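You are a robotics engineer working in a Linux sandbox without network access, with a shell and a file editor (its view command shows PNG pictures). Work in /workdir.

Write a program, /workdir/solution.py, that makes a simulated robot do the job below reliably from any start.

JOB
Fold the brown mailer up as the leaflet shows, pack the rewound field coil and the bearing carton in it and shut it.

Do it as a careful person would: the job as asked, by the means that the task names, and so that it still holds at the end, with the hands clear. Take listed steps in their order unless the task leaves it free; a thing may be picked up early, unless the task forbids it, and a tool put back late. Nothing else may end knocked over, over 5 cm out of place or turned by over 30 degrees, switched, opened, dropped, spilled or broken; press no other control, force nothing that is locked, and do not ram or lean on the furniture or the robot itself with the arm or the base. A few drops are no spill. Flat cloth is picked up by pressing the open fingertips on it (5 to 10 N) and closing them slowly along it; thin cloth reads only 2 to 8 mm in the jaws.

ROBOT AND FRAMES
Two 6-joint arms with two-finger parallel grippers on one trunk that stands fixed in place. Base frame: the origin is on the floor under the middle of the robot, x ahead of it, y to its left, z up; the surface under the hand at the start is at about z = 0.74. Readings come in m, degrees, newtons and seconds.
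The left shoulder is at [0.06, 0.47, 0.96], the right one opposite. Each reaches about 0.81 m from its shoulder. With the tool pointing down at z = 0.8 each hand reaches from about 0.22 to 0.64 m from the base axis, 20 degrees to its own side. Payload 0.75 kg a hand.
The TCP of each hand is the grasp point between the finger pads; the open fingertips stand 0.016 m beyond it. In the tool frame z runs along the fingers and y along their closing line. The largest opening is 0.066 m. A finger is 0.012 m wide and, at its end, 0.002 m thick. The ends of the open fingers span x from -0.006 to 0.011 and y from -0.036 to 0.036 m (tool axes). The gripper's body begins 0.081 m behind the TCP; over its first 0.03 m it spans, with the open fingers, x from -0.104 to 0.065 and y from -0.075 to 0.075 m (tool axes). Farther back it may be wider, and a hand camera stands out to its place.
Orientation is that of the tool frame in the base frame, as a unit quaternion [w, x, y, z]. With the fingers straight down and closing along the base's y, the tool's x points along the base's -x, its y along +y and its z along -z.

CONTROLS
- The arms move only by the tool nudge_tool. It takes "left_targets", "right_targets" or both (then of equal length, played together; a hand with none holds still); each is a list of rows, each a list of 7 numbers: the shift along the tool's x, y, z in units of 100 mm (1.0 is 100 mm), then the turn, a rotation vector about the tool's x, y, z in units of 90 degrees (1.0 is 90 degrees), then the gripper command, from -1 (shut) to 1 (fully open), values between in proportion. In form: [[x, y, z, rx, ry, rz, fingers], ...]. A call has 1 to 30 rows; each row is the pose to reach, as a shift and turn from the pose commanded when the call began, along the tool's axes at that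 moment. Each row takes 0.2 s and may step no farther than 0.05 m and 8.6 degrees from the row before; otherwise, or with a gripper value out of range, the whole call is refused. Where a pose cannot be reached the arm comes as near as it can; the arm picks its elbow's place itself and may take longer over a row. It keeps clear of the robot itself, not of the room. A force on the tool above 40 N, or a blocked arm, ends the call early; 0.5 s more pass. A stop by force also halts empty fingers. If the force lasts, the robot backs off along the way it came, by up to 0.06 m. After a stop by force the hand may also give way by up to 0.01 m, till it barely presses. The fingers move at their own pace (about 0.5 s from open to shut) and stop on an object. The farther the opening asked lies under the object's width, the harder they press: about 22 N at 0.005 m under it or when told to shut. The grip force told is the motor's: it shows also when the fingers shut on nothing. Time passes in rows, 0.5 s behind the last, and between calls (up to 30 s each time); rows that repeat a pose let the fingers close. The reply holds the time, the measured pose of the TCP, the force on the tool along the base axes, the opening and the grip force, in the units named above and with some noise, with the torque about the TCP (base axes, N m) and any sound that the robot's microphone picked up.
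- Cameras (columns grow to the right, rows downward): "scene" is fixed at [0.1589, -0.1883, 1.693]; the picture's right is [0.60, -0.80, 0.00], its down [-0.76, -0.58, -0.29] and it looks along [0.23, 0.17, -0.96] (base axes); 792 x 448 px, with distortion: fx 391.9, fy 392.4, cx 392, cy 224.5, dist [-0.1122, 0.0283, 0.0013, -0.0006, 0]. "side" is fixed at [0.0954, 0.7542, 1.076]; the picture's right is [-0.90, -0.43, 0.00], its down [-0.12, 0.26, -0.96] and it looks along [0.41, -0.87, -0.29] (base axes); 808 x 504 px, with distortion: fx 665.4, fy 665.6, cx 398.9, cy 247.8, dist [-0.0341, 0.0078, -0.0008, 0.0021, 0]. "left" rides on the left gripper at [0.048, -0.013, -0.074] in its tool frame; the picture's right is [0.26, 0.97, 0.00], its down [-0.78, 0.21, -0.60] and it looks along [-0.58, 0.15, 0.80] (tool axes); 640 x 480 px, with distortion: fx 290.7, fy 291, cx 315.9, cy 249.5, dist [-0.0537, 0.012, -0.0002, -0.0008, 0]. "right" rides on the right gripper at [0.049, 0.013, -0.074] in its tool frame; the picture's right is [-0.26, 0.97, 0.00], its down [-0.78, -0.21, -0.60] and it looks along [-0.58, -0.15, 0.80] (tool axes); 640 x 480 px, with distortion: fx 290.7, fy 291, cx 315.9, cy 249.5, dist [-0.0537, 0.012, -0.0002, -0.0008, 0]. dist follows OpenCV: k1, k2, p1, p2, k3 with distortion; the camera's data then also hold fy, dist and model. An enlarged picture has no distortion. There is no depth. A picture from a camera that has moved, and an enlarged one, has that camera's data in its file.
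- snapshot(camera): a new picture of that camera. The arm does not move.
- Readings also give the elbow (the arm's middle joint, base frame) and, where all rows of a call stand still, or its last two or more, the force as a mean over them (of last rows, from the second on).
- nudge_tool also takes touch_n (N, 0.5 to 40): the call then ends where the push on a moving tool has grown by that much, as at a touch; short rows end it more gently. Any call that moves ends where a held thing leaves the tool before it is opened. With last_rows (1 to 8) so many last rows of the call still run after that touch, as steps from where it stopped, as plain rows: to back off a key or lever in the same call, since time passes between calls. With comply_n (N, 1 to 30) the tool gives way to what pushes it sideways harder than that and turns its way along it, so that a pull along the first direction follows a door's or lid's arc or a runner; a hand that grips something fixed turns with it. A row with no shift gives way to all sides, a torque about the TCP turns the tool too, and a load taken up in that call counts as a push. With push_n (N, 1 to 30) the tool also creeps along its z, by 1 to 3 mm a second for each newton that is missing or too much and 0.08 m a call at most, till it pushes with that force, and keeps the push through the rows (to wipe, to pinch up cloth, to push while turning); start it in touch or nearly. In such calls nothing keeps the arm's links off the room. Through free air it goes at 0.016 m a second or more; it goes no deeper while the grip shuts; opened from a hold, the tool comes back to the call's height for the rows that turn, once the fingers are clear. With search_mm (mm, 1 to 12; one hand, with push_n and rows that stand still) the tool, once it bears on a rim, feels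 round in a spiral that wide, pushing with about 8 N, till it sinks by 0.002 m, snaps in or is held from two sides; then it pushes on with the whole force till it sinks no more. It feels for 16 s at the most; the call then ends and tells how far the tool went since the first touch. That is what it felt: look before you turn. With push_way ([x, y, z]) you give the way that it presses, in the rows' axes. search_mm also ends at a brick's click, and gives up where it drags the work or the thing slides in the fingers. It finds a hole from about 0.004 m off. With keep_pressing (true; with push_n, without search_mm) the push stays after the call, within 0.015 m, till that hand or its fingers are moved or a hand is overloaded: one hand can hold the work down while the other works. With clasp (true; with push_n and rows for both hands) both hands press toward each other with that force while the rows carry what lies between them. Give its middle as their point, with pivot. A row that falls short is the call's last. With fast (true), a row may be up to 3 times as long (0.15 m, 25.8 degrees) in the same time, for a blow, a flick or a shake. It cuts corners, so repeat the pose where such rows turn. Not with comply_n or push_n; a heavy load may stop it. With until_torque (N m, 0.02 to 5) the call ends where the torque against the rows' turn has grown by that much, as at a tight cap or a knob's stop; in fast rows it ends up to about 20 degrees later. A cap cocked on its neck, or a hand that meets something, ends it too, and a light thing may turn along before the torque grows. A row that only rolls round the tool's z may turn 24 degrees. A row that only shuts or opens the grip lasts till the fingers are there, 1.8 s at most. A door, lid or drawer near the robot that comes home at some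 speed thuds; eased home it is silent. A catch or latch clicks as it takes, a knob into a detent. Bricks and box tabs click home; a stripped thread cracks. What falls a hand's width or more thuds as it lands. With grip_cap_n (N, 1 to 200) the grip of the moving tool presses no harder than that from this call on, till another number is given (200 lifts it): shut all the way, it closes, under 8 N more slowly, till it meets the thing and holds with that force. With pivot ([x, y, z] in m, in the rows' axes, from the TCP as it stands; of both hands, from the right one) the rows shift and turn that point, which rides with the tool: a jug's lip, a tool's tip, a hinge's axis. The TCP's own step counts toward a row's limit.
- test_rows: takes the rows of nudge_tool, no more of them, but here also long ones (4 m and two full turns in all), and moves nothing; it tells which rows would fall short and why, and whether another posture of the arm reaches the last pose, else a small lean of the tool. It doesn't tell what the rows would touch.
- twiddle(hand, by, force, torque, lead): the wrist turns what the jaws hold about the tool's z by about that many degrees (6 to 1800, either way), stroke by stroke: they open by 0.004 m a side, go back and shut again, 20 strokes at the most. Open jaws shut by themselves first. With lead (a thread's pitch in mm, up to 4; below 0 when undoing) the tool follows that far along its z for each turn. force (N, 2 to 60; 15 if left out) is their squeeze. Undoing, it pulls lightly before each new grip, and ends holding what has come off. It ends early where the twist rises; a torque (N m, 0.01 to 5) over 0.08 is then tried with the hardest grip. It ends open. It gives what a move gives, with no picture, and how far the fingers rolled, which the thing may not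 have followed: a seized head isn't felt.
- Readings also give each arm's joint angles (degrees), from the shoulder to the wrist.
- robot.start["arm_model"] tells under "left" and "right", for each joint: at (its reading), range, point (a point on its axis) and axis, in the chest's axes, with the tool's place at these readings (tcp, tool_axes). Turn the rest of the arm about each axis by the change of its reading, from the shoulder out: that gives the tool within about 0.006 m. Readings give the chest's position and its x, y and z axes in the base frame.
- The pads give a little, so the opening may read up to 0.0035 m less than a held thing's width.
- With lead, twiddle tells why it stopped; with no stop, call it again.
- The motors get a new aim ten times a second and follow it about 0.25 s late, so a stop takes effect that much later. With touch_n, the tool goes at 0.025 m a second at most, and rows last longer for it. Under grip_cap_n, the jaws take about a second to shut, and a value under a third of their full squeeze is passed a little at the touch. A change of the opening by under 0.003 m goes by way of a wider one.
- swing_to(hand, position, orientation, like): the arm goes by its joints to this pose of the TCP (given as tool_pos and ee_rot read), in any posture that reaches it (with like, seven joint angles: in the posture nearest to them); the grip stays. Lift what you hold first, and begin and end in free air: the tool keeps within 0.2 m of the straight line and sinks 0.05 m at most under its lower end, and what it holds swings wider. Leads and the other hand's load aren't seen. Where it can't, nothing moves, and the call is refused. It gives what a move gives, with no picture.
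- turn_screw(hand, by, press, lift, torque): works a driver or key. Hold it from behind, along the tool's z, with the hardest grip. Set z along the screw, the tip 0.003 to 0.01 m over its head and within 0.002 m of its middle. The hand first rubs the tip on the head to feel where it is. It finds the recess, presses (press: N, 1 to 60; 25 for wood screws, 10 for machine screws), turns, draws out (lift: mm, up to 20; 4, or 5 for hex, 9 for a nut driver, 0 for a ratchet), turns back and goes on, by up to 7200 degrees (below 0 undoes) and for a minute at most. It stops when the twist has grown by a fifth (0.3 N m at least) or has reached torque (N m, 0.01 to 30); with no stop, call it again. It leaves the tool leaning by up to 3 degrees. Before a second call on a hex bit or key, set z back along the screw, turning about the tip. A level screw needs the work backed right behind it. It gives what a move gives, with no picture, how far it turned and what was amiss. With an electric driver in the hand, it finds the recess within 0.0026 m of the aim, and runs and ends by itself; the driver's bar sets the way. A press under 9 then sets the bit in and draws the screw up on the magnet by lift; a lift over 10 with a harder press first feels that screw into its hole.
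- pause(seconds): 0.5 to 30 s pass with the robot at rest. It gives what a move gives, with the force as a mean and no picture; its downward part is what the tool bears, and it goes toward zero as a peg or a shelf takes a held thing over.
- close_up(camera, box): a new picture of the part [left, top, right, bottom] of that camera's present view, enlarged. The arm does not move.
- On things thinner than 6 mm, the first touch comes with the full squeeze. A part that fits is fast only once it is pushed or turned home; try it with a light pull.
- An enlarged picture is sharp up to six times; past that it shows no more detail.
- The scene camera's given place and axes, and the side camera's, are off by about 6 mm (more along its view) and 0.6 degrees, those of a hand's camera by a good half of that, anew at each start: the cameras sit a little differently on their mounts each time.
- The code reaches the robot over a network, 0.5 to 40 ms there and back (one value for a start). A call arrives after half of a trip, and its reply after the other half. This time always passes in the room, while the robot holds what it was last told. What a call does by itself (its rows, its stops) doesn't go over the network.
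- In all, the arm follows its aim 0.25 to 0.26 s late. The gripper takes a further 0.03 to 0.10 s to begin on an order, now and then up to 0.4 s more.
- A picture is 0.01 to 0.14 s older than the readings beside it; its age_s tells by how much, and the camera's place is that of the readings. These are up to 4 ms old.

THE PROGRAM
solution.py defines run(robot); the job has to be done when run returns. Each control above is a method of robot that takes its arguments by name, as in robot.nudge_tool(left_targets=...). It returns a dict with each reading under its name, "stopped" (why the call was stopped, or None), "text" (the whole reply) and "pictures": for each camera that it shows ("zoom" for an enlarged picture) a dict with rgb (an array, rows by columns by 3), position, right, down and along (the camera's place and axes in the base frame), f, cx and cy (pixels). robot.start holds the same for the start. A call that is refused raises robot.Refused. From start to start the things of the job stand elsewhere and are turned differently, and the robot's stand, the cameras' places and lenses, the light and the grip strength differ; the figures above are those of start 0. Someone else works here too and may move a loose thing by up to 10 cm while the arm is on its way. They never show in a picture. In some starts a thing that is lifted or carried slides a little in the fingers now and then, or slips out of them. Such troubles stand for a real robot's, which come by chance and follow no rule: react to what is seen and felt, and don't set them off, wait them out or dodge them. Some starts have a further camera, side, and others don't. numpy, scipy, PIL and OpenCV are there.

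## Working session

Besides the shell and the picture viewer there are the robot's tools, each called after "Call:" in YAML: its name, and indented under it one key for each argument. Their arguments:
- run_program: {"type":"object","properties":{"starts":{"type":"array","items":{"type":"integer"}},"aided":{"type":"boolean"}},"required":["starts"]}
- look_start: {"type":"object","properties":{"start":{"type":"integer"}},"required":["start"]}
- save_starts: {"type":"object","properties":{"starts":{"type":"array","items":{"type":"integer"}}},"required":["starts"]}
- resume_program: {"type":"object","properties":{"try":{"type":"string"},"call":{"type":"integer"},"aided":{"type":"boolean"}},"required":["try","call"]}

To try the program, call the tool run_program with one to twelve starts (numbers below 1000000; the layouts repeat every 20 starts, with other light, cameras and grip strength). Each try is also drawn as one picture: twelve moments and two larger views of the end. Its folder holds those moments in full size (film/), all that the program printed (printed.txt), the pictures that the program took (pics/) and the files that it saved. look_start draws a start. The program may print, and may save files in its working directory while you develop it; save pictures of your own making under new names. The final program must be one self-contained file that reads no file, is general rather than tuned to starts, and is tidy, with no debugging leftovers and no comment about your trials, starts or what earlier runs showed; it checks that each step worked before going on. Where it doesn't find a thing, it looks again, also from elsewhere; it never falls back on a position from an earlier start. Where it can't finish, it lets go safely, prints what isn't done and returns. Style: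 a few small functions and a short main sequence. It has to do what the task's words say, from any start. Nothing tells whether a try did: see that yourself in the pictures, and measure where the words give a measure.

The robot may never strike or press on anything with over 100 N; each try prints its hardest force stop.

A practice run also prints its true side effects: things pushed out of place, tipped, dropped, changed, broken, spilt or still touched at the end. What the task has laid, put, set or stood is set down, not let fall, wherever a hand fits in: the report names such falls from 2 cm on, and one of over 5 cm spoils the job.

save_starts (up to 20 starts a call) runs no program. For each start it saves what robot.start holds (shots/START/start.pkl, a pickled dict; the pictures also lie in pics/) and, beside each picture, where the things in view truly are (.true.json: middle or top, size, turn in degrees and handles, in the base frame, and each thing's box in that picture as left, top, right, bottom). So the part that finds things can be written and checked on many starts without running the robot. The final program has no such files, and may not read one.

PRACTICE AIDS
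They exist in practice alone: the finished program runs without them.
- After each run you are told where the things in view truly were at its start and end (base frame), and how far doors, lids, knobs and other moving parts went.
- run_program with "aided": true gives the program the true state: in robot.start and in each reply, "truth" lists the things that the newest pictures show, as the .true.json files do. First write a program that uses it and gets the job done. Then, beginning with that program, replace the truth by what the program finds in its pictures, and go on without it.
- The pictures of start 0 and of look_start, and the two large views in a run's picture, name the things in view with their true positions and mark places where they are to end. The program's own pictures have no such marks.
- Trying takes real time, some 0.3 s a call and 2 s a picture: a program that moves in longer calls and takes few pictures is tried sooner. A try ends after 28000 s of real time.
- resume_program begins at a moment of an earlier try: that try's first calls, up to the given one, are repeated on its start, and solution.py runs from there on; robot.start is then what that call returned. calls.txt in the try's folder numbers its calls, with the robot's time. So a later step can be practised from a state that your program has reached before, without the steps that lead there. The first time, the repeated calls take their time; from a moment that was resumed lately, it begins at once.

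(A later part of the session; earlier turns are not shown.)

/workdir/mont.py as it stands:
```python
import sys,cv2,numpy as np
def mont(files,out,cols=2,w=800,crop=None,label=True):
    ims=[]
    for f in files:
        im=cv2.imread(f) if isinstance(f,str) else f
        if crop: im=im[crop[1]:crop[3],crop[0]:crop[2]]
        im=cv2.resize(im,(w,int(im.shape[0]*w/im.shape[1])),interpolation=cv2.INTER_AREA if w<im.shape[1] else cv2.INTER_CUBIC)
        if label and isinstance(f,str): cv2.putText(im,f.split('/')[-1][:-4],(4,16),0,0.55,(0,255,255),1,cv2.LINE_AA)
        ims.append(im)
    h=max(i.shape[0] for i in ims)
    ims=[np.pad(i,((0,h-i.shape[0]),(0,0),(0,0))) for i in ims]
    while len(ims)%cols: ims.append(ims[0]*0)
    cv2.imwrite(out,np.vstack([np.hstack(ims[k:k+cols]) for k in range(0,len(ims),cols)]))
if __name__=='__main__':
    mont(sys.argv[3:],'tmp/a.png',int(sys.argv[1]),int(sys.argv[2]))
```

Call:
run_program:
  starts: [0,3,4,5,8,13,15,19]
  aided: true

```text
start 0: the program ran to its end; ended at 38 s after 25 calls; force stops 0; side effects: none; picture: runs/048_start0/film.png
truly, at the start (base frame, m): brown mailer middle [0.349, 0.038, 0.741], turned -70.0 degrees; rewound field coil middle [0.471, -0.202, 0.748], turned -18.0 degrees; brown mailer inside top [0.353, 0.039, 0.743], turned -70.0 degrees; bearing carton middle [0.356, -0.248, 0.748], turned -115.0 degrees; brown mailer right inner wall middle [0.417, -0.144, 0.741], turned to 0.0 degrees (shut 90.0, open 0.0); brown mailer right wall top middle [0.405, -0.112, 0.741], turned to 0.0 degrees (shut 90.0, open 0.0); brown mailer right front ear middle [0.308, -0.1, 0.741], turned to -0.0 degrees (shut 90.0, open 0.0); brown mailer right outer wall middle [0.393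, -0.08, 0.741], turned to -0.0 degrees (shut 90.0, open 0.0); brown mailer left outer wall middle [0.306, 0.155, 0.741], turned to -0.0 degrees (shut 90.0, open 0.0); brown mailer left back ear middle [0.391, 0.176, 0.741], turned to 0.0 degrees (shut 90.0, open 0.0); brown mailer left wall top middle [0.294, 0.188, 0.741], turned to 0.0 degrees (shut 90.0, open 0.0); brown mailer back wall middle [0.432, 0.068, 0.741], turned to -0.0 degrees (shut 90.0, open 0.0); brown mailer left front ear middle [0.228, 0.115, 0.741], turned to -0.0 degrees (shut 90.0, open 0.0); brown mailer front wall middle [0.267, 0.007, 0.741], turned to 0.0 degrees (shut 90.0, open 0.0); brown mailer left inner wall middle [0.282, 0.22, 0.741], turned to 0.0 degrees (shut 90.0, open 0.0); brown mailer right back ear middle [0.47, -0.04, 0.741], turned to 0.0 degrees (shut 90.0, open 0.0)
truly, at the end (base frame, m): brown mailer middle [0.349, 0.038, 0.741], turned -70.0 degrees; rewound field coil middle [0.471, -0.202, 0.748], turned -18.0 degrees; brown mailer inside top [0.353, 0.039, 0.743], turned -70.0 degrees; bearing carton middle [0.356, -0.248, 0.748], turned -115.0 degrees; yellow pilot lamp middle [0.37, 0.351, 0.763], turned -90.0 degrees; red link plug middle [0.31, 0.349, 0.762], turned -90.0 degrees; brown mailer left inner wall middle [0.282, 0.22, 0.741], turned to 0.0 degrees (shut 90.0, open 0.0); red pilot lamp middle [0.37, 0.395, 0.763], turned -90.0 degrees; brown mailer left wall top middle [0.294, 0.188, 0.741], turned to 0.0 degrees (shut 90.0, open 0.0); brown mailer left back ear middle [0.391, 0.176, 0.741], turned to 0.0 degrees (shut 90.0, open 0.0); blue link plug middle [0.31, 0.395, 0.762], turned -90.0 degrees; brown mailer right inner wall middle [0.417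, -0.144, 0.741], turned to 0.0 degrees (shut 90.0, open 0.0); lamp block middle [0.34, 0.395, 0.747], turned -90.0 degrees; brown mailer left outer wall middle [0.306, 0.155, 0.741], turned to -0.0 degrees (shut 90.0, open 0.0); brown mailer right wall top middle [0.405, -0.112, 0.741], turned to 0.0 degrees (shut 90.0, open 0.0); brown mailer right front ear middle [0.308, -0.1, 0.741], turned to -0.0 degrees (shut 90.0, open 0.0)
truly, parts that move: brown mailer right inner wall turns from 90 (shut) to 0 (open) degrees: 0 at the start, 0 to 0 on the way, 0 at the end; brown mailer right wall top turns from 90 (shut) to 0 (open) degrees: 0 at the start, 0 to 0 on the way, 0 at the end; brown mailer right front ear turns from 90 (shut) to 0 (open) degrees: -0 at the start, -0 to -0 on the way, -0 at the end; brown mailer right outer wall turns from 90 (shut) to 0 (open) degrees: -0 at the start, -0 to -0 on the way, -0 at the end; brown mailer left outer wall turns from 90 (shut) to 0 (open) degrees: -0 at the start, -0 to -0 on the way, -0 at the end; brown mailer left back ear turns from 90 (shut) to 0 (open) degrees: 0 at the start, 0 to 0 on the way, 0 at the end; brown mailer left wall top turns from 90 (shut) to 0 (open) degrees: 0 at the start, 0 to 0 on the way, 0 at the end; brown mailer back wall turns from 90 (shut) to 0 (open) degrees: -0 at the start, -0 to -0 on the way, -0 at the end
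1 t4 L14 tip(349,272,143.3) e(-1.2,-0.4,-1.4) op65.8 R14 tip(351,-232,143.5) e(0.6,0.5,-1.2) op66.1 | 
5 t7 L14 tip(320,149,179.8) e(-0.3,-0.7,-0.2) op65.8 R14 tip(319,-112,178.1) e(-1.3,-1.9,-1.9) op66.1 | 
8 t13 L26 tip(420,159,130.2) e(0.5,-0.9,0.2) op65.8 R26 tip(421,-119,129.9) e(0.9,0.6,-0.1) op66.1 | 
11 t16 L13 tip(400,171,119.1) e(-0.4,1.3,-0.9) op65.8 R13 tip(399,-131,118.1) e(-0.7,-0.9,-1.8) op66.1 | 
14 t21 L19 tip(399,249,122.2) e(-0.6,-1.1,2.1) op65.8 R19 tip(400,-210,119.4) e(-0.4,0.2,-0.6) op66.1 | 
17 t24 L15 tip(441,191,140.0) e(0.8,0.5,-0.0) op65.8 R15 tip(441,-149,141.4) e(0.8,0.6,1.4) op66.1 | 
20 t31 L29 tip(343,248,151.3) e(2.4,-1.7,1.2) op65.8 R29 tip(340,-209,152.7) e(0.0,0.8,2.7) op66.1 | 
23 t38 L30 tip(350,273,145.5) e(-0.3,0.5,0.8) op65.8 R30 tip(350,-232,146.4) e(0.0,0.5,1.7) op66.1 | 
== survey 25 at=(349,38,0,h20,t0)

start 3: the program ran to its end; ended at 37 s after 25 calls; force stops 0; side effects: none; picture: runs/048_start3/film.png
truly, at the start (base frame, m): brown mailer middle [0.322, 0.032, 0.741], turned -98.0 degrees; rewound field coil middle [0.31, -0.239, 0.748], turned 51.0 degrees; brown mailer inside top [0.326, 0.032, 0.743], turned -98.0 degrees; bearing carton middle [0.452, -0.216, 0.748], turned -142.0 degrees; brown mailer right inner wall middle [0.296, -0.16, 0.741], turned to 0.0 degrees (shut 90.0, open 0.0); brown mailer front wall middle [0.235, 0.044, 0.741], turned to 0.0 degrees (shut 90.0, open 0.0); brown mailer right wall top middle [0.301, -0.126, 0.741], turned to 0.0 degrees (shut 90.0, open 0.0); brown mailer left front ear middle [0.252, 0.158, 0.741], turned to -0.0 degrees (shut 90.0, open 0.0); brown mailer right outer wall middle [0.305, -0.092, 0.741], turned to -0.0 degrees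 (shut 90.0, open 0.0); brown mailer left outer wall middle [0.339, 0.156, 0.741], turned to -0.0 degrees (shut 90.0, open 0.0); brown mailer right back ear middle [0.393, -0.093, 0.741], turned to 0.0 degrees (shut 90.0, open 0.0); brown mailer left wall top middle [0.344, 0.191, 0.741], turned to 0.0 degrees (shut 90.0, open 0.0); brown mailer right front ear middle [0.221, -0.07, 0.741], turned to -0.0 degrees (shut 90.0, open 0.0); brown mailer back wall middle [0.41, 0.02, 0.741], turned to -0.0 degrees (shut 90.0, open 0.0); brown mailer left back ear middle [0.423, 0.135, 0.741], turned to 0.0 degrees (shut 90.0, open 0.0); brown mailer left inner wall middle [0.348, 0.225, 0.741], turned to 0.0 degrees (shut 90.0, open 0.0)
truly, at the end (base frame, m): brown mailer middle [0.322, 0.032, 0.741], turned -98.0 degrees; rewound field coil middle [0.31, -0.239, 0.748], turned 51.0 degrees; brown mailer inside top [0.326, 0.032, 0.743], turned -98.0 degrees; bearing carton middle [0.452, -0.216, 0.748], turned -142.0 degrees; brown mailer left inner wall middle [0.348, 0.225, 0.741], turned to 0.0 degrees (shut 90.0, open 0.0); brown mailer left wall top middle [0.344, 0.191, 0.741], turned to 0.0 degrees (shut 90.0, open 0.0); brown mailer right inner wall middle [0.296, -0.16, 0.741], turned to 0.0 degrees (shut 90.0, open 0.0); yellow pilot lamp middle [0.32, 0.401, 0.763], turned -90.0 degrees; brown mailer left outer wall middle [0.339, 0.156, 0.741], turned to -0.0 degrees (shut 90.0, open 0.0); brown mailer right wall top middle [0.301, -0.126, 0.741], turned to 0.0 degrees (shut 90.0, open 0.0); red link plug middle [0.26, 0.399, 0.762], turned -90.0 degrees; brown mailer left front ear middle [0.252, 0.158, 0.741], turned to -0.0 degrees (shut 90.0, open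 0.0); brown mailer right back ear middle [0.393, -0.093, 0.741], turned to 0.0 degrees (shut 90.0, open 0.0); brown mailer right outer wall middle [0.305, -0.092, 0.741], turned to -0.0 degrees (shut 90.0, open 0.0); red pilot lamp middle [0.32, 0.445, 0.763], turned -90.0 degrees; brown mailer left back ear middle [0.423, 0.135, 0.741], turned to 0.0 degrees (shut 90.0, open 0.0)
truly, parts that move: brown mailer right inner wall turns from 90 (shut) to 0 (open) degrees: 0 at the start, 0 to 0 on the way, 0 at the end; brown mailer front wall turns from 90 (shut) to 0 (open) degrees: 0 at the start, 0 to 0 on the way, 0 at the end; brown mailer right wall top turns from 90 (shut) to 0 (open) degrees: 0 at the start, 0 to 0 on the way, 0 at the end; brown mailer left front ear turns from 90 (shut) to 0 (open) degrees: -0 at the start, -0 to -0 on the way, -0 at the end; brown mailer right outer wall turns from 90 (shut) to 0 (open) degrees: -0 at the start, -0 to -0 on the way, -0 at the end; brown mailer left outer wall turns from 90 (shut) to 0 (open) degrees: -0 at the start, -0 to -0 on the way, -0 at the end; brown mailer right back ear turns from 90 (shut) to 0 (open) degrees: 0 at the start, 0 to 0 on the way, 0 at the end; brown mailer left wall top turns from 90 (shut) to 0 (open) degrees: 0 at the start, 0 to 0 on the way, 0 at the end
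1 t4 L14 tip(348,272,143.2) e(-1.9,-0.0,-1.5) op66.2 R14 tip(349,-233,143.5) e(-0.6,-0.1,-1.2) op66.1 | 
5 t7 L14 tip(321,149,179.0) e(1.0,-1.1,-1.0) op66.2 R14 tip(319,-109,178.3) e(-1.2,1.2,-1.7) op66.1 | 
8 t13 L26 tip(420,160,130.8) e(-0.0,0.2,0.8) op66.2 R26 tip(421,-120,131.2) e(0.6,-0.0,1.2) op66.1 | 
11 t16 L13 tip(400,170,118.7) e(-0.2,-0.0,-1.2) op66.2 R13 tip(400,-132,116.0) e(-0.2,-1.7,-4.0) op66.1 | 
14 t21 L19 tip(400,246,118.6) e(0.3,-3.5,-1.5) op66.2 R19 tip(402,-206,120.7) e(2.0,3.6,0.6) op66.1 | 
17 t24 L15 tip(441,191,139.4) e(0.9,1.1,-0.6) op66.2 R15 tip(439,-150,140.9) e(-0.6,-0.3,0.9) op66.1 | 
20 t31 L29 tip(340,250,152.7) e(-0.0,-0.0,2.6) op66.2 R29 tip(338,-208,152.1) e(-2.3,1.8,2.1) op66.1 | 
23 t37 L30 tip(352,275,143.5) e(1.5,3.0,-1.2) op66.2 R30 tip(351,-233,148.5) e(0.4,-0.4,3.8) op66.1 | 
== survey 25 at=(322,32,0,h-8,t0)

start 4: the program ran to its end; ended at 38 s after 25 calls; force stops 0; side effects: none; picture: runs/048_start4/film.png
truly, at the start (base frame, m): brown mailer middle [0.412, 0.117, 0.741], turned -58.0 degrees; rewound field coil middle [0.37, -0.232, 0.748], turned -41.0 degrees; brown mailer inside top [0.416, 0.119, 0.743], turned -58.0 degrees; bearing carton middle [0.576, -0.221, 0.748], turned 27.0 degrees; brown mailer front wall middle [0.338, 0.07, 0.741], turned to 0.0 degrees (shut 90.0, open 0.0); brown mailer left front ear middle [0.278, 0.168, 0.741], turned to -0.0 degrees (shut 90.0, open 0.0); brown mailer left outer wall middle [0.346, 0.223, 0.741], turned to -0.0 degrees (shut 90.0, open 0.0); brown mailer right front ear middle [0.401, -0.026, 0.741], turned to -0.0 degrees (shut 90.0, open 0.0); brown mailer left wall top middle [0.327, 0.252, 0.741], turned to 0.0 degrees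 (shut 90.0, open 0.0); brown mailer left inner wall middle [0.309, 0.281, 0.741], turned to 0.0 degrees (shut 90.0, open 0.0); brown mailer right outer wall middle [0.479, 0.012, 0.741], turned to -0.0 degrees (shut 90.0, open 0.0); brown mailer back wall middle [0.487, 0.164, 0.741], turned to -0.0 degrees (shut 90.0, open 0.0); brown mailer left back ear middle [0.424, 0.261, 0.741], turned to 0.0 degrees (shut 90.0, open 0.0); brown mailer right wall top middle [0.498, -0.018, 0.741], turned to 0.0 degrees (shut 90.0, open 0.0); brown mailer right back ear middle [0.547, 0.066, 0.741], turned to 0.0 degrees (shut 90.0, open 0.0); brown mailer right inner wall middle [0.516, -0.047, 0.741], turned to 0.0 degrees (shut 90.0, open 0.0)
truly, at the end (base frame, m): brown mailer middle [0.412, 0.117, 0.741], turned -58.0 degrees; rewound field coil middle [0.37, -0.232, 0.748], turned -41.0 degrees; brown mailer inside top [0.416, 0.119, 0.743], turned -58.0 degrees; bearing carton middle [0.576, -0.221, 0.748], turned 27.0 degrees; brown mailer left wall top middle [0.327, 0.252, 0.741], turned to 0.0 degrees (shut 90.0, open 0.0); brown mailer left inner wall middle [0.309, 0.281, 0.741], turned to 0.0 degrees (shut 90.0, open 0.0); brown mailer left outer wall middle [0.346, 0.223, 0.741], turned to -0.0 degrees (shut 90.0, open 0.0); brown mailer left back ear middle [0.424, 0.261, 0.741], turned to 0.0 degrees (shut 90.0, open 0.0); red link plug middle [0.36, 0.399, 0.762], turned -90.0 degrees; brown mailer left front ear middle [0.278, 0.168, 0.741], turned to -0.0 degrees (shut 90.0, open 0.0); yellow pilot lamp middle [0.42, 0.401, 0.763], turned -90.0 degrees; blue link plug middle [0.36, 0.445, 0.762], turned -90.0 degrees; brown mailer left lid wing middle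 [0.504, 0.3, 0.741], turned to 0.0 degrees (shut 90.0, open 0.0); red pilot lamp middle [0.42, 0.445, 0.763], turned -90.0 degrees; brown mailer back wall middle [0.487, 0.164, 0.741], turned to -0.0 degrees (shut 90.0, open 0.0); lamp block middle [0.39, 0.445, 0.747], turned -90.0 degrees
truly, parts that move: brown mailer front wall turns from 90 (shut) to 0 (open) degrees: 0 at the start, 0 to 0 on the way, 0 at the end; brown mailer left front ear turns from 90 (shut) to 0 (open) degrees: -0 at the start, -0 to -0 on the way, -0 at the end; brown mailer left outer wall turns from 90 (shut) to 0 (open) degrees: -0 at the start, -0 to -0 on the way, -0 at the end; brown mailer right front ear turns from 90 (shut) to 0 (open) degrees: -0 at the start, -0 to -0 on the way, -0 at the end; brown mailer left wall top turns from 90 (shut) to 0 (open) degrees: 0 at the start, 0 to 0 on the way, 0 at the end; brown mailer left inner wall turns from 90 (shut) to 0 (open) degrees: 0 at the start, 0 to 0 on the way, 0 at the end; brown mailer right outer wall turns from 90 (shut) to 0 (open) degrees: -0 at the start, -0 to -0 on the way, -0 at the end; brown mailer back wall turns from 90 (shut) to 0 (open) degrees: -0 at the start, -0 to -0 on the way, -0 at the end
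1 t4 L15 tip(349,272,143.2) e(-1.3,-0.1,-1.5) op65.9 R15 tip(351,-236,137.2) e(0.8,-3.4,-7.5) op65.6 | 
5 t7 L15 tip(320,151,179.7) e(0.1,0.8,-0.3) op65.9 R15 tip(318,-112,178.3) e(-1.7,-1.7,-1.7) op65.6 | 
8 t13 L26 tip(422,160,129.8) e(1.6,-0.4,-0.2) op65.9 R26 tip(422,-121,130.2) e(1.4,-0.6,0.2) op65.6 | 
11 t16 L13 tip(399,170,119.1) e(-1.3,-0.5,-0.8) op65.9 R13 tip(398,-131,115.9) e(-1.6,-1.3,-4.1) op65.6 | 
14 t21 L19 tip(400,247,119.9) e(-0.2,-2.6,-0.2) op65.9 R19 tip(399,-210,119.7) e(-0.7,0.5,-0.2) op65.6 | 
17 t25 L15 tip(440,190,139.2) e(0.1,-0.0,-0.9) op65.9 R15 tip(440,-149,140.2) e(0.3,0.9,0.2) op65.6 | 
20 t31 L29 tip(341,250,152.4) e(1.4,-0.3,2.4) op65.9 R29 tip(341,-209,152.6) e(1.0,1.4,2.5) op65.6 | 
23 t38 L30 tip(349,272,145.3) e(-0.9,-0.0,0.6) op65.9 R30 tip(349,-233,144.7) e(-0.8,-0.9,0.0) op65.6 | 
== survey 25 at=(412,117,0,h32,t0)

start 5: the program ran to its end; ended at 37 s after 25 calls; force stops 0; side effects: none; picture: runs/048_start5/film.png
truly, at the start (base frame, m): brown mailer middle [0.261, 0.075, 0.741], turned -74.0 degrees; rewound field coil middle [0.477, -0.209, 0.748], turned -117.0 degrees; brown mailer inside top [0.265, 0.076, 0.743], turned -74.0 degrees; bearing carton middle [0.218, -0.255, 0.748], turned 61.0 degrees; brown mailer back wall middle [0.346, 0.099, 0.741], turned to -0.0 degrees (shut 90.0, open 0.0); brown mailer right inner wall middle [0.313, -0.112, 0.741], turned to 0.0 degrees (shut 90.0, open 0.0); brown mailer lid middle [0.429, 0.122, 0.741], turned to -0.0 degrees (shut 90.0, open 0.0); brown mailer left back ear middle [0.313, 0.209, 0.741], turned to 0.0 degrees (shut 90.0, open 0.0); brown mailer right wall top middle [0.304, -0.079, 0.741], turned to 0.0 degrees (shut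 90.0, open 0.0); brown mailer right back ear middle [0.375, -0.012, 0.741], turned to 0.0 degrees (shut 90.0, open 0.0); brown mailer left lid wing middle [0.401, 0.224, 0.741], turned to 0.0 degrees (shut 90.0, open 0.0); brown mailer right lid wing middle [0.458, 0.021, 0.741], turned to 0.0 degrees (shut 90.0, open 0.0); brown mailer left outer wall middle [0.227, 0.195, 0.741], turned to -0.0 degrees (shut 90.0, open 0.0); brown mailer right outer wall middle [0.295, -0.045, 0.741], turned to -0.0 degrees (shut 90.0, open 0.0); brown mailer tuck flap middle [0.508, 0.144, 0.741], turned to -0.0 degrees (shut 90.0, open 0.0); brown mailer front wall middle [0.176, 0.051, 0.741], turned to 0.0 degrees (shut 90.0, open 0.0)
truly, at the end (base frame, m): brown mailer middle [0.261, 0.075, 0.741], turned -74.0 degrees; rewound field coil middle [0.477, -0.209, 0.748], turned -117.0 degrees; brown mailer inside top [0.265, 0.076, 0.743], turned -74.0 degrees; bearing carton middle [0.218, -0.255, 0.748], turned 61.0 degrees; yellow pilot lamp middle [0.32, 0.351, 0.763], turned -90.0 degrees; brown mailer left lid wing middle [0.401, 0.224, 0.741], turned to 0.0 degrees (shut 90.0, open 0.0); brown mailer left back ear middle [0.313, 0.209, 0.741], turned to 0.0 degrees (shut 90.0, open 0.0); red link plug middle [0.26, 0.349, 0.762], turned -90.0 degrees; red pilot lamp middle [0.32, 0.395, 0.763], turned -90.0 degrees; brown mailer right inner wall middle [0.313, -0.112, 0.741], turned to 0.0 degrees (shut 90.0, open 0.0); blue link plug middle [0.26, 0.395, 0.762], turned -90.0 degrees; lamp block middle [0.29, 0.395, 0.747], turned -90.0 degrees; brown mailer left wall top middle [0.218, 0.229, 0.741], turned to 0.0 degrees (shut 90.0, open 0.0); brown mailer left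 inner wall middle [0.208, 0.262, 0.741], turned to 0.0 degrees (shut 90.0, open 0.0); green pilot lamp middle [0.32, 0.439, 0.763], turned -90.0 degrees; brown mailer left outer wall middle [0.227, 0.195, 0.741], turned to -0.0 degrees (shut 90.0, open 0.0)
truly, parts that move: brown mailer back wall turns from 90 (shut) to 0 (open) degrees: -0 at the start, -0 to -0 on the way, -0 at the end; brown mailer right inner wall turns from 90 (shut) to 0 (open) degrees: 0 at the start, 0 to 0 on the way, 0 at the end; brown mailer lid turns from 90 (shut) to 0 (open) degrees: -0 at the start, -0 to -0 on the way, -0 at the end; brown mailer left back ear turns from 90 (shut) to 0 (open) degrees: 0 at the start, 0 to 0 on the way, 0 at the end; brown mailer right wall top turns from 90 (shut) to 0 (open) degrees: 0 at the start, 0 to 0 on the way, 0 at the end; brown mailer right back ear turns from 90 (shut) to 0 (open) degrees: 0 at the start, 0 to 0 on the way, 0 at the end; brown mailer left lid wing turns from 90 (shut) to 0 (open) degrees: 0 at the start, 0 to 0 on the way, 0 at the end; brown mailer right lid wing turns from 90 (shut) to 0 (open) degrees: 0 at the start, 0 to 0 on the way, 0 at the end
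1 t4 L14 tip(350,273,145.0) e(-0.1,0.3,0.3) op65.8 R14 tip(349,-233,142.8) e(-0.8,-0.0,-1.9) op65.8 | 
5 t7 L14 tip(319,151,177.3) e(-1.4,0.4,-2.7) op65.8 R14 tip(321,-111,179.6) e(0.9,-1.1,-0.4) op65.8 | 
8 t13 L26 tip(421,158,131.2) e(0.9,-2.3,1.2) op65.8 R26 tip(421,-120,129.8) e(0.6,0.5,-0.2) op65.8 | 
11 t16 L13 tip(400,170,117.6) e(-0.3,-0.2,-2.4) op65.8 R13 tip(400,-129,120.1) e(0.4,1.0,0.1) op65.8 | 
14 t20 L19 tip(397,248,119.4) e(-2.5,-1.7,-0.7) op65.8 R19 tip(400,-210,120.8) e(-0.3,0.2,0.6) op65.8 | 
17 t24 L15 tip(439,191,138.2) e(-0.9,1.2,-1.8) op65.8 R15 tip(439,-149,139.6) e(-0.9,0.7,-0.5) op65.8 | 
20 t31 L29 tip(340,250,151.4) e(-0.2,0.1,1.4) op65.8 R29 tip(342,-209,153.2) e(2.0,1.1,3.2) op65.8 | 
23 t37 L30 tip(350,272,146.0) e(-0.4,-0.8,1.3) op65.8 R30 tip(350,-233,146.2) e(0.0,-0.2,1.6) op65.8 | 
== survey 25 at=(261,75,0,h16,t0)

start 8: the program ran to its end; ended at 37 s after 25 calls; force stops 0; side effects: none; picture: runs/048_start8/film.png
truly, at the start (base frame, m): brown mailer middle [0.327, -0.017, 0.741], turned -86.0 degrees; rewound field coil middle [0.544, -0.228, 0.748], turned -84.0 degrees; brown mailer inside top [0.331, -0.016, 0.743], turned -86.0 degrees; bearing carton middle [0.383, -0.321, 0.748], turned 1.0 degrees; brown mailer left outer wall middle [0.318, 0.108, 0.741], turned to -0.0 degrees (shut 90.0, open 0.0); brown mailer back wall middle [0.415, -0.011, 0.741], turned to -0.0 degrees (shut 90.0, open 0.0); brown mailer left back ear middle [0.405, 0.104, 0.741], turned to 0.0 degrees (shut 90.0, open 0.0); brown mailer left wall top middle [0.316, 0.143, 0.741], turned to 0.0 degrees (shut 90.0, open 0.0); brown mailer front wall middle [0.239, -0.022, 0.741], turned to -0.0 degrees (shut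 90.0, open 0.0); brown mailer left front ear middle [0.232, 0.092, 0.741], turned to -0.0 degrees (shut 90.0, open 0.0); brown mailer left inner wall middle [0.314, 0.177, 0.741], turned to 0.0 degrees (shut 90.0, open 0.0); brown mailer left lid wing middle [0.494, 0.1, 0.741], turned to 0.0 degrees (shut 90.0, open 0.0); brown mailer lid middle [0.501, -0.005, 0.741], turned to -0.0 degrees (shut 90.0, open 0.0); brown mailer right inner wall middle [0.34, -0.21, 0.741], turned to 0.0 degrees (shut 90.0, open 0.0); brown mailer right back ear middle [0.421, -0.125, 0.741], turned to 0.0 degrees (shut 90.0, open 0.0); brown mailer right outer wall middle [0.335, -0.141, 0.741], turned to -0.0 degrees (shut 90.0, open 0.0)
truly, at the end (base frame, m): brown mailer middle [0.327, -0.017, 0.741], turned -86.0 degrees; rewound field coil middle [0.544, -0.228, 0.748], turned -84.0 degrees; brown mailer inside top [0.331, -0.016, 0.743], turned -86.0 degrees; bearing carton middle [0.383, -0.321, 0.748], turned 1.0 degrees; red link plug middle [0.36, 0.299, 0.762], turned -90.0 degrees; blue link plug middle [0.36, 0.345, 0.762], turned -90.0 degrees; yellow pilot lamp middle [0.42, 0.301, 0.763], turned -90.0 degrees; brown mailer right inner wall middle [0.34, -0.21, 0.741], turned to 0.0 degrees (shut 90.0, open 0.0); brown mailer right wall top middle [0.338, -0.176, 0.741], turned to 0.0 degrees (shut 90.0, open 0.0); red pilot lamp middle [0.42, 0.345, 0.763], turned -90.0 degrees; lamp block middle [0.39, 0.345, 0.747], turned -90.0 degrees; brown mailer right outer wall middle [0.335, -0.141, 0.741], turned to -0.0 degrees (shut 90.0, open 0.0); yellow link plug middle [0.36, 0.391, 0.762], turned -90.0 degrees; brown mailer left inner wall middle [0.314, 0.177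, 0.741], turned to 0.0 degrees (shut 90.0, open 0.0); green pilot lamp middle [0.42, 0.389, 0.763], turned -90.0 degrees; brown mailer right back ear middle [0.421, -0.125, 0.741], turned to 0.0 degrees (shut 90.0, open 0.0)
truly, parts that move: brown mailer left outer wall turns from 90 (shut) to 0 (open) degrees: -0 at the start, -0 to -0 on the way, -0 at the end; brown mailer back wall turns from 90 (shut) to 0 (open) degrees: -0 at the start, -0 to -0 on the way, -0 at the end; brown mailer left back ear turns from 90 (shut) to 0 (open) degrees: 0 at the start, 0 to 0 on the way, 0 at the end; brown mailer left wall top turns from 90 (shut) to 0 (open) degrees: 0 at the start, 0 to 0 on the way, 0 at the end; brown mailer front wall turns from 90 (shut) to 0 (open) degrees: -0 at the start, -0 to -0 on the way, -0 at the end; brown mailer left front ear turns from 90 (shut) to 0 (open) degrees: -0 at the start, -0 to -0 on the way, -0 at the end; brown mailer left inner wall turns from 90 (shut) to 0 (open) degrees: 0 at the start, 0 to 0 on the way, 0 at the end; brown mailer left lid wing turns from 90 (shut) to 0 (open) degrees: 0 at the start, 0 to 0 on the way, 0 at the end
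1 t3 L14 tip(351,273,145.2) e(0.7,0.2,0.5) op66.2 R14 tip(352,-234,144.4) e(1.6,-1.0,-0.3) op66.1 | 
5 t7 L14 tip(318,149,178.5) e(-1.7,-0.7,-1.5) op66.2 R14 tip(318,-110,177.1) e(-1.7,0.1,-2.9) op66.1 | 
8 t13 L26 tip(419,160,129.9) e(-1.1,-0.4,-0.1) op66.2 R26 tip(422,-120,130.7) e(1.6,0.3,0.7) op66.1 | 
11 t16 L13 tip(401,170,119.3) e(0.9,0.3,-0.7) op66.2 R13 tip(399,-131,117.6) e(-0.8,-0.5,-2.4) op66.1 | 
14 t20 L19 tip(398,247,121.5) e(-1.5,-3.4,1.4) op66.2 R19 tip(399,-209,120.9) e(-0.9,0.7,0.9) op66.1 | 
17 t24 L15 tip(439,190,139.3) e(-0.6,0.1,-0.8) op66.2 R15 tip(441,-151,140.6) e(1.0,-1.0,0.6) op66.1 | 
20 t31 L29 tip(341,249,152.2) e(0.6,-1.0,2.1) op66.2 R29 tip(339,-210,150.7) e(-1.1,0.3,0.7) op66.1 | 
23 t37 L30 tip(352,272,147.7) e(2.3,-0.7,3.0) op66.2 R30 tip(350,-233,144.6) e(-0.5,-0.6,-0.1) op66.1 | 
== survey 25 at=(327,-17,0,h4,t0)

start 13: the program ran to its end; ended at 38 s after 25 calls; force stops 0; side effects: none; picture: runs/048_start13/film.png
truly, at the start (base frame, m): brown mailer middle [0.286, -0.042, 0.741], turned -57.0 degrees; rewound field coil middle [0.484, -0.219, 0.748], turned 115.0 degrees; brown mailer inside top [0.289, -0.04, 0.743], turned -57.0 degrees; bearing carton middle [0.246, -0.235, 0.748], turned 39.0 degrees; brown mailer back wall middle [0.36, 0.006, 0.741], turned to -0.0 degrees (shut 90.0, open 0.0); brown mailer left outer wall middle [0.218, 0.063, 0.741], turned to -0.0 degrees (shut 90.0, open 0.0); brown mailer left back ear middle [0.296, 0.102, 0.741], turned to 0.0 degrees (shut 90.0, open 0.0); brown mailer left wall top middle [0.199, 0.093, 0.741], turned to 0.0 degrees (shut 90.0, open 0.0); brown mailer front wall middle [0.212, -0.089, 0.741], turned to 0.0 degrees (shut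 90.0, open 0.0); brown mailer left front ear middle [0.151, 0.008, 0.741], turned to -0.0 degrees (shut 90.0, open 0.0); brown mailer lid middle [0.433, 0.053, 0.741], turned to -0.0 degrees (shut 90.0, open 0.0); brown mailer left inner wall middle [0.181, 0.121, 0.741], turned to 0.0 degrees (shut 90.0, open 0.0); brown mailer left lid wing middle [0.376, 0.141, 0.741], turned to 0.0 degrees (shut 90.0, open 0.0); brown mailer right back ear middle [0.421, -0.091, 0.741], turned to 0.0 degrees (shut 90.0, open 0.0); brown mailer right outer wall middle [0.354, -0.147, 0.741], turned to -0.0 degrees (shut 90.0, open 0.0); brown mailer right front ear middle [0.275, -0.185, 0.741], turned to -0.0 degrees (shut 90.0, open 0.0)
truly, at the end (base frame, m): brown mailer middle [0.286, -0.042, 0.741], turned -57.0 degrees; rewound field coil middle [0.484, -0.219, 0.748], turned 115.0 degrees; brown mailer inside top [0.289, -0.04, 0.743], turned -57.0 degrees; bearing carton middle [0.246, -0.235, 0.748], turned 39.0 degrees; yellow pilot lamp middle [0.32, 0.351, 0.763], turned -90.0 degrees; brown mailer right inner wall middle [0.391, -0.205, 0.741], turned to 0.0 degrees (shut 90.0, open 0.0); brown mailer right wall top middle [0.373, -0.176, 0.741], turned to 0.0 degrees (shut 90.0, open 0.0); red link plug middle [0.26, 0.349, 0.762], turned -90.0 degrees; brown mailer right outer wall middle [0.354, -0.147, 0.741], turned to -0.0 degrees (shut 90.0, open 0.0); brown mailer right front ear middle [0.275, -0.185, 0.741], turned to -0.0 degrees (shut 90.0, open 0.0); red pilot lamp middle [0.32, 0.395, 0.763], turned -90.0 degrees; blue link plug middle [0.26, 0.395, 0.762], turned -90.0 degrees; lamp block middle [0.29, 0.395, 0.747], turned -90.0 degrees; brown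 mailer left lid wing middle [0.376, 0.141, 0.741], turned to 0.0 degrees (shut 90.0, open 0.0); green pilot lamp middle [0.32, 0.439, 0.763], turned -90.0 degrees; capacitor strap middle [0.46, 0.405, 0.76], turned -90.0 degrees
truly, parts that move: brown mailer back wall turns from 90 (shut) to 0 (open) degrees: -0 at the start, -0 to -0 on the way, -0 at the end; brown mailer left outer wall turns from 90 (shut) to 0 (open) degrees: -0 at the start, -0 to -0 on the way, -0 at the end; brown mailer left back ear turns from 90 (shut) to 0 (open) degrees: 0 at the start, 0 to 0 on the way, 0 at the end; brown mailer left wall top turns from 90 (shut) to 0 (open) degrees: 0 at the start, 0 to 0 on the way, 0 at the end; brown mailer front wall turns from 90 (shut) to 0 (open) degrees: 0 at the start, 0 to 0 on the way, 0 at the end; brown mailer left front ear turns from 90 (shut) to 0 (open) degrees: -0 at the start, -0 to -0 on the way, -0 at the end; brown mailer lid turns from 90 (shut) to 0 (open) degrees: -0 at the start, -0 to -0 on the way, -0 at the end; brown mailer left inner wall turns from 90 (shut) to 0 (open) degrees: 0 at the start, 0 to 0 on the way, 0 at the end
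1 t4 L14 tip(347,274,143.2) e(-2.6,1.3,-1.5) op66.1 R14 tip(348,-234,142.8) e(-1.6,-1.0,-2.0) op66.0 | 
5 t7 L14 tip(321,147,179.8) e(0.8,-2.6,-0.2) op66.1 R14 tip(322,-110,180.1) e(1.7,-0.2,0.1) op66.0 | 
8 t13 L26 tip(421,161,131.0) e(1.1,0.8,1.0) op66.1 R26 tip(421,-119,128.9) e(0.6,1.2,-1.1) op66.0 | 
11 t16 L13 tip(401,169,119.8) e(0.7,-0.9,-0.2) op66.1 R13 tip(402,-129,120.1) e(1.9,0.6,0.1) op66.0 | 
14 t21 L19 tip(400,248,120.1) e(0.3,-2.3,-0.0) op66.1 R19 tip(399,-210,118.4) e(-0.8,0.1,-1.7) op66.0 | 
17 t24 L15 tip(438,191,137.6) e(-1.7,0.5,-2.4) op66.1 R15 tip(439,-151,139.1) e(-1.4,-0.9,-0.9) op66.0 | 
20 t31 L29 tip(340,250,149.7) e(-0.0,0.2,-0.3) op66.1 R29 tip(343,-210,152.4) e(2.5,-0.3,2.4) op66.0 | 
23 t37 L30 tip(352,272,143.9) e(1.7,-0.8,-0.7) op66.1 R30 tip(350,-233,146.0) e(0.1,-0.6,1.3) op66.0 | 
== survey 25 at=(286,-42,0,h33,t0)

start 15: the program ran to its end; ended at 37 s after 25 calls; force stops 0; side effects: none; picture: runs/048_start15/film.png
truly, at the start (base frame, m): brown mailer middle [0.278, 0.011, 0.741], turned -90.0 degrees; rewound field coil middle [0.442, -0.24, 0.748], turned 140.0 degrees; brown mailer inside top [0.282, 0.011, 0.743], turned -90.0 degrees; bearing carton middle [0.226, -0.24, 0.748], turned 171.0 degrees; brown mailer back wall middle [0.366, 0.01, 0.741], turned to -0.0 degrees (shut 90.0, open 0.0); brown mailer left back ear middle [0.365, 0.125, 0.741], turned to 0.0 degrees (shut 90.0, open 0.0); brown mailer lid middle [0.452, 0.009, 0.741], turned to -0.0 degrees (shut 90.0, open 0.0); brown mailer left outer wall middle [0.279, 0.136, 0.741], turned to -0.0 degrees (shut 90.0, open 0.0); brown mailer left lid wing middle [0.453, 0.115, 0.741], turned to 0.0 degrees (shut 90.0,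 open 0.0); brown mailer left wall top middle [0.279, 0.171, 0.741], turned to 0.0 degrees (shut 90.0, open 0.0); brown mailer right back ear middle [0.364, -0.105, 0.741], turned to -0.0 degrees (shut 90.0, open 0.0); brown mailer front wall middle [0.19, 0.011, 0.741], turned to -0.0 degrees (shut 90.0, open 0.0); brown mailer right lid wing middle [0.452, -0.096, 0.742], turned to 0.0 degrees (shut 90.0, open 0.0); brown mailer right outer wall middle [0.277, -0.114, 0.741], turned to -0.0 degrees (shut 90.0, open 0.0); brown mailer left inner wall middle [0.279, 0.205, 0.741], turned to 0.0 degrees (shut 90.0, open 0.0); brown mailer right inner wall middle [0.276, -0.183, 0.741], turned to 0.0 degrees (shut 90.0, open 0.0)
truly, at the end (base frame, m): brown mailer middle [0.278, 0.011, 0.741], turned -90.0 degrees; rewound field coil middle [0.442, -0.24, 0.748], turned 140.0 degrees; brown mailer inside top [0.282, 0.011, 0.743], turned -90.0 degrees; bearing carton middle [0.226, -0.24, 0.748], turned 171.0 degrees; yellow pilot lamp middle [0.32, 0.351, 0.763], turned -90.0 degrees; red link plug middle [0.26, 0.349, 0.762], turned -90.0 degrees; brown mailer right inner wall middle [0.276, -0.183, 0.741], turned to 0.0 degrees (shut 90.0, open 0.0); red pilot lamp middle [0.32, 0.395, 0.763], turned -90.0 degrees; brown mailer left inner wall middle [0.279, 0.205, 0.741], turned to 0.0 degrees (shut 90.0, open 0.0); brown mailer right wall top middle [0.277, -0.149, 0.741], turned to -0.0 degrees (shut 90.0, open 0.0); blue link plug middle [0.26, 0.395, 0.762], turned -90.0 degrees; brown mailer right back ear middle [0.364, -0.105, 0.741], turned to -0.0 degrees (shut 90.0, open 0.0); brown mailer left wall top middle [0.279, 0.171, 0.741], turned to 0.0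 degrees (shut 90.0, open 0.0); lamp block middle [0.29, 0.395, 0.747], turned -90.0 degrees; brown mailer right outer wall middle [0.277, -0.114, 0.741], turned to -0.0 degrees (shut 90.0, open 0.0); green pilot lamp middle [0.32, 0.439, 0.763], turned -90.0 degrees
truly, parts that move: brown mailer back wall turns from 90 (shut) to 0 (open) degrees: -0 at the start, -0 to -0 on the way, -0 at the end; brown mailer left back ear turns from 90 (shut) to 0 (open) degrees: 0 at the start, 0 to 0 on the way, 0 at the end; brown mailer lid turns from 90 (shut) to 0 (open) degrees: -0 at the start, -0 to -0 on the way, -0 at the end; brown mailer left outer wall turns from 90 (shut) to 0 (open) degrees: -0 at the start, -0 to -0 on the way, -0 at the end; brown mailer left lid wing turns from 90 (shut) to 0 (open) degrees: 0 at the start, 0 to 0 on the way, 0 at the end; brown mailer left wall top turns from 90 (shut) to 0 (open) degrees: 0 at the start, 0 to 0 on the way, 0 at the end; brown mailer right back ear turns from 90 (shut) to 0 (open) degrees: -0 at the start, -0 to -0 on the way, -0 at the end; brown mailer front wall turns from 90 (shut) to 0 (open) degrees: -0 at the start, -0 to -0 on the way, -0 at the end
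1 t4 L14 tip(348,273,145.2) e(-2.2,1.0,0.5) op66.1 R14 tip(351,-233,142.5) e(1.1,-0.1,-2.2) op65.9 | 
5 t7 L14 tip(320,148,178.5) e(0.4,-1.7,-1.5) op66.1 R14 tip(319,-110,178.5) e(-1.2,-0.3,-1.4) op65.9 | 
8 t13 L26 tip(419,160,129.3) e(-0.6,0.1,-0.7) op66.1 R26 tip(421,-121,131.2) e(1.0,-0.8,1.2) op65.9 | 
11 t16 L13 tip(402,171,119.6) e(2.3,0.8,-0.4) op66.1 R13 tip(400,-131,116.6) e(-0.4,-1.2,-3.4) op65.9 | 
14 t20 L19 tip(399,247,121.3) e(-0.9,-3.2,1.1) op66.1 R19 tip(399,-208,120.2) e(-0.8,1.5,0.1) op65.9 | 
17 t24 L15 tip(439,189,137.2) e(-0.9,-0.8,-2.7) op66.1 R15 tip(440,-151,140.9) e(-0.0,-1.1,0.9) op65.9 | 
20 t31 L29 tip(341,250,151.5) e(0.8,-0.2,1.5) op66.1 R29 tip(340,-210,151.9) e(0.2,-0.4,1.9) op65.9 | 
23 t37 L30 tip(350,273,146.5) e(0.1,0.2,1.8) op66.1 R30 tip(349,-233,145.9) e(-0.9,-0.8,1.2) op65.9 | 
== survey 25 at=(278,11,0,h0,t0)

start 19: the program ran to its end; ended at 38 s after 25 calls; force stops 0; side effects: none; picture: runs/048_start19/film.png
truly, at the start (base frame, m): brown mailer middle [0.312, 0.057, 0.741], turned -112.0 degrees; rewound field coil middle [0.274, -0.252, 0.748], turned -120.0 degrees; brown mailer inside top [0.316, 0.056, 0.743], turned -112.0 degrees; bearing carton middle [0.387, -0.237, 0.748], turned -105.0 degrees; brown mailer front wall middle [0.231, 0.09, 0.741], turned to 0.0 degrees (shut 90.0, open 0.0); brown mailer right outer wall middle [0.265, -0.059, 0.741], turned to -0.0 degrees (shut 90.0, open 0.0); brown mailer back wall middle [0.394, 0.024, 0.741], turned to -0.0 degrees (shut 90.0, open 0.0); brown mailer right front ear middle [0.189, -0.017, 0.741], turned to -0.0 degrees (shut 90.0, open 0.0); brown mailer right inner wall middle [0.239, -0.123, 0.741], turned to 0.0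 degrees (shut 90.0, open 0.0); brown mailer right wall top middle [0.252, -0.091, 0.741], turned to 0.0 degrees (shut 90.0, open 0.0); brown mailer right back ear middle [0.349, -0.082, 0.741], turned to 0.0 degrees (shut 90.0, open 0.0); brown mailer left outer wall middle [0.359, 0.173, 0.741], turned to -0.0 degrees (shut 90.0, open 0.0); brown mailer left front ear middle [0.275, 0.196, 0.741], turned to -0.0 degrees (shut 90.0, open 0.0); brown mailer left back ear middle [0.436, 0.131, 0.741], turned to 0.0 degrees (shut 90.0, open 0.0); brown mailer left wall top middle [0.373, 0.205, 0.741], turned to 0.0 degrees (shut 90.0, open 0.0); brown mailer right lid wing middle [0.435, -0.106, 0.741], turned to 0.0 degrees (shut 90.0, open 0.0)
truly, at the end (base frame, m): brown mailer middle [0.312, 0.057, 0.741], turned -112.0 degrees; rewound field coil middle [0.274, -0.252, 0.748], turned -120.0 degrees; brown mailer inside top [0.316, 0.056, 0.743], turned -112.0 degrees; bearing carton middle [0.387, -0.237, 0.748], turned -105.0 degrees; yellow pilot lamp middle [0.37, 0.351, 0.763], turned -90.0 degrees; red link plug middle [0.31, 0.349, 0.762], turned -90.0 degrees; brown mailer left inner wall middle [0.386, 0.237, 0.741], turned to 0.0 degrees (shut 90.0, open 0.0); brown mailer left wall top middle [0.373, 0.205, 0.741], turned to 0.0 degrees (shut 90.0, open 0.0); brown mailer left outer wall middle [0.359, 0.173, 0.741], turned to -0.0 degrees (shut 90.0, open 0.0); red pilot lamp middle [0.37, 0.395, 0.763], turned -90.0 degrees; blue link plug middle [0.31, 0.395, 0.762], turned -90.0 degrees; brown mailer left front ear middle [0.275, 0.196, 0.741], turned to -0.0 degrees (shut 90.0, open 0.0); lamp block middle [0.34, 0.395, 0.747], turned -90.0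 degrees; brown mailer right back ear middle [0.349, -0.082, 0.741], turned to 0.0 degrees (shut 90.0, open 0.0); green pilot lamp middle [0.37, 0.439, 0.763], turned -90.0 degrees; brown mailer right lid wing middle [0.435, -0.106, 0.741], turned to 0.0 degrees (shut 90.0, open 0.0)
truly, parts that move: brown mailer front wall turns from 90 (shut) to 0 (open) degrees: 0 at the start, 0 to 0 on the way, 0 at the end; brown mailer right outer wall turns from 90 (shut) to 0 (open) degrees: -0 at the start, -0 to -0 on the way, -0 at the end; brown mailer back wall turns from 90 (shut) to 0 (open) degrees: -0 at the start, -0 to -0 on the way, -0 at the end; brown mailer right front ear turns from 90 (shut) to 0 (open) degrees: -0 at the start, -0 to -0 on the way, -0 at the end; brown mailer right inner wall turns from 90 (shut) to 0 (open) degrees: 0 at the start, 0 to 0 on the way, 0 at the end; brown mailer right wall top turns from 90 (shut) to 0 (open) degrees: 0 at the start, 0 to 0 on the way, 0 at the end; brown mailer right back ear turns from 90 (shut) to 0 (open) degrees: 0 at the start, 0 to 0 on the way, 0 at the end; brown mailer left outer wall turns from 90 (shut) to 0 (open) degrees: -0 at the start, -0 to -0 on the way, -0 at the end
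1 t4 L14 tip(349,272,143.1) e(-0.9,-0.3,-1.6) op65.9 R14 tip(349,-233,141.9) e(-0.7,-0.4,-2.8) op65.8 | 
5 t7 L14 tip(318,149,179.1) e(-1.6,-1.5,-0.9) op65.9 R14 tip(319,-109,181.6) e(-0.7,1.3,1.6) op65.8 | 
8 t13 L26 tip(421,160,131.8) e(1.0,-0.4,1.8) op65.9 R26 tip(420,-119,130.1) e(0.4,0.5,0.1) op65.8 | 
11 t16 L13 tip(401,171,119.4) e(0.7,1.3,-0.6) op65.9 R13 tip(400,-131,119.7) e(-0.3,-0.5,-0.3) op65.8 | 
14 t21 L19 tip(398,249,119.6) e(-2.0,-0.9,-0.4) op65.9 R19 tip(400,-209,121.3) e(0.4,1.3,1.1) op65.8 | 
17 t25 L15 tip(440,191,139.6) e(-0.2,1.1,-0.4) op65.9 R15 tip(438,-151,137.1) e(-1.9,-0.7,-2.9) op65.8 | 
20 t31 L29 tip(340,250,151.5) e(0.2,-0.1,1.4) op65.9 R29 tip(339,-209,152.9) e(-0.6,1.1,2.9) op65.8 | 
23 t38 L30 tip(350,272,145.9) e(-0.0,-0.7,1.2) op65.9 R30 tip(351,-231,148.3) e(0.5,1.7,3.6) op65.8 | 
== survey 25 at=(312,57,0,h-22,t0)
```

```bash
cd /workdir && ls runs/048_start3/pics/*.png | tr '\n' ' ' && python3 mont.py 6 320 runs/048_start3/pics/0{02,03,06,07,09,10,12,13,15,16,18,19,21,22}_*.png runs/048_start{4,5,13,15,19}/pics/00[23]_*.png
```

```text
runs/048_start3/pics/000_left.png runs/048_start3/pics/000_right.png runs/048_start3/pics/000_scene.png runs/048_start3/pics/000_side.png runs/048_start3/pics/002_left.png runs/048_start3/pics/003_right.png runs/048_start3/pics/004_scene.png runs/048_start3/pics/006_left.png runs/048_start3/pics/007_right.png runs/048_start3/pics/010_left.png runs/048_start3/pics/011_right.png runs/048_start3/pics/013_left.png runs/048_start3/pics/014_right.png runs/048_start3/pics/017_left.png runs/048_start3/pics/018_right.png runs/048_start3/pics/020_left.png runs/048_start3/pics/021_right.png runs/048_start3/pics/024_left.png runs/048_start3/pics/025_right.png runs/048_start3/pics/028_left.png runs/048_start3/pics/029_right.png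 [ WARN:0@0.125] global loadsave.cpp:275 findDecoder imread_('runs/048_start3/pics/009_*.png'): can't open/read file: check file path/integrity
Traceback (most recent call last):
  File "/workdir/mont.py", line 15, in <module>
    mont(sys.argv[3:],'tmp/a.png',int(sys.argv[1]),int(sys.argv[2]))
    ~~~~^^^^^^^^^^^^^^^^^^^^^^^^^^^^^^^^^^^^^^^^^^^^^^^^^^^^^^^^^^^^
  File "/workdir/mont.py", line 7, in mont
    im=cv2.resize(im,(w,int(im.shape[0]*w/im.shape[1])),interpolation=cv2.INTER_AREA if w<im.shape[1] else cv2.INTER_CUBIC)
                            ^^^^^^^^
AttributeError: 'NoneType' object has no attribute 'shape'
```

View /workdir/tmp/a.png

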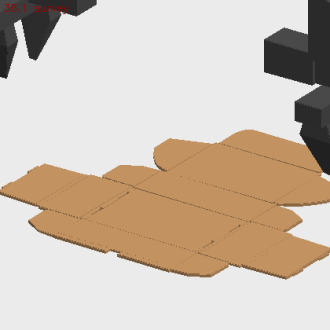

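```bash
cd /workdir && python3 mont.py 6 320 $(ls runs/048_start3/pics/0*_{left,right}.png | sort | sed -n 3,16p) runs/048_start{4,5,13,15,19}/pics/00[23]_*.png
```

```text
(no output)
```

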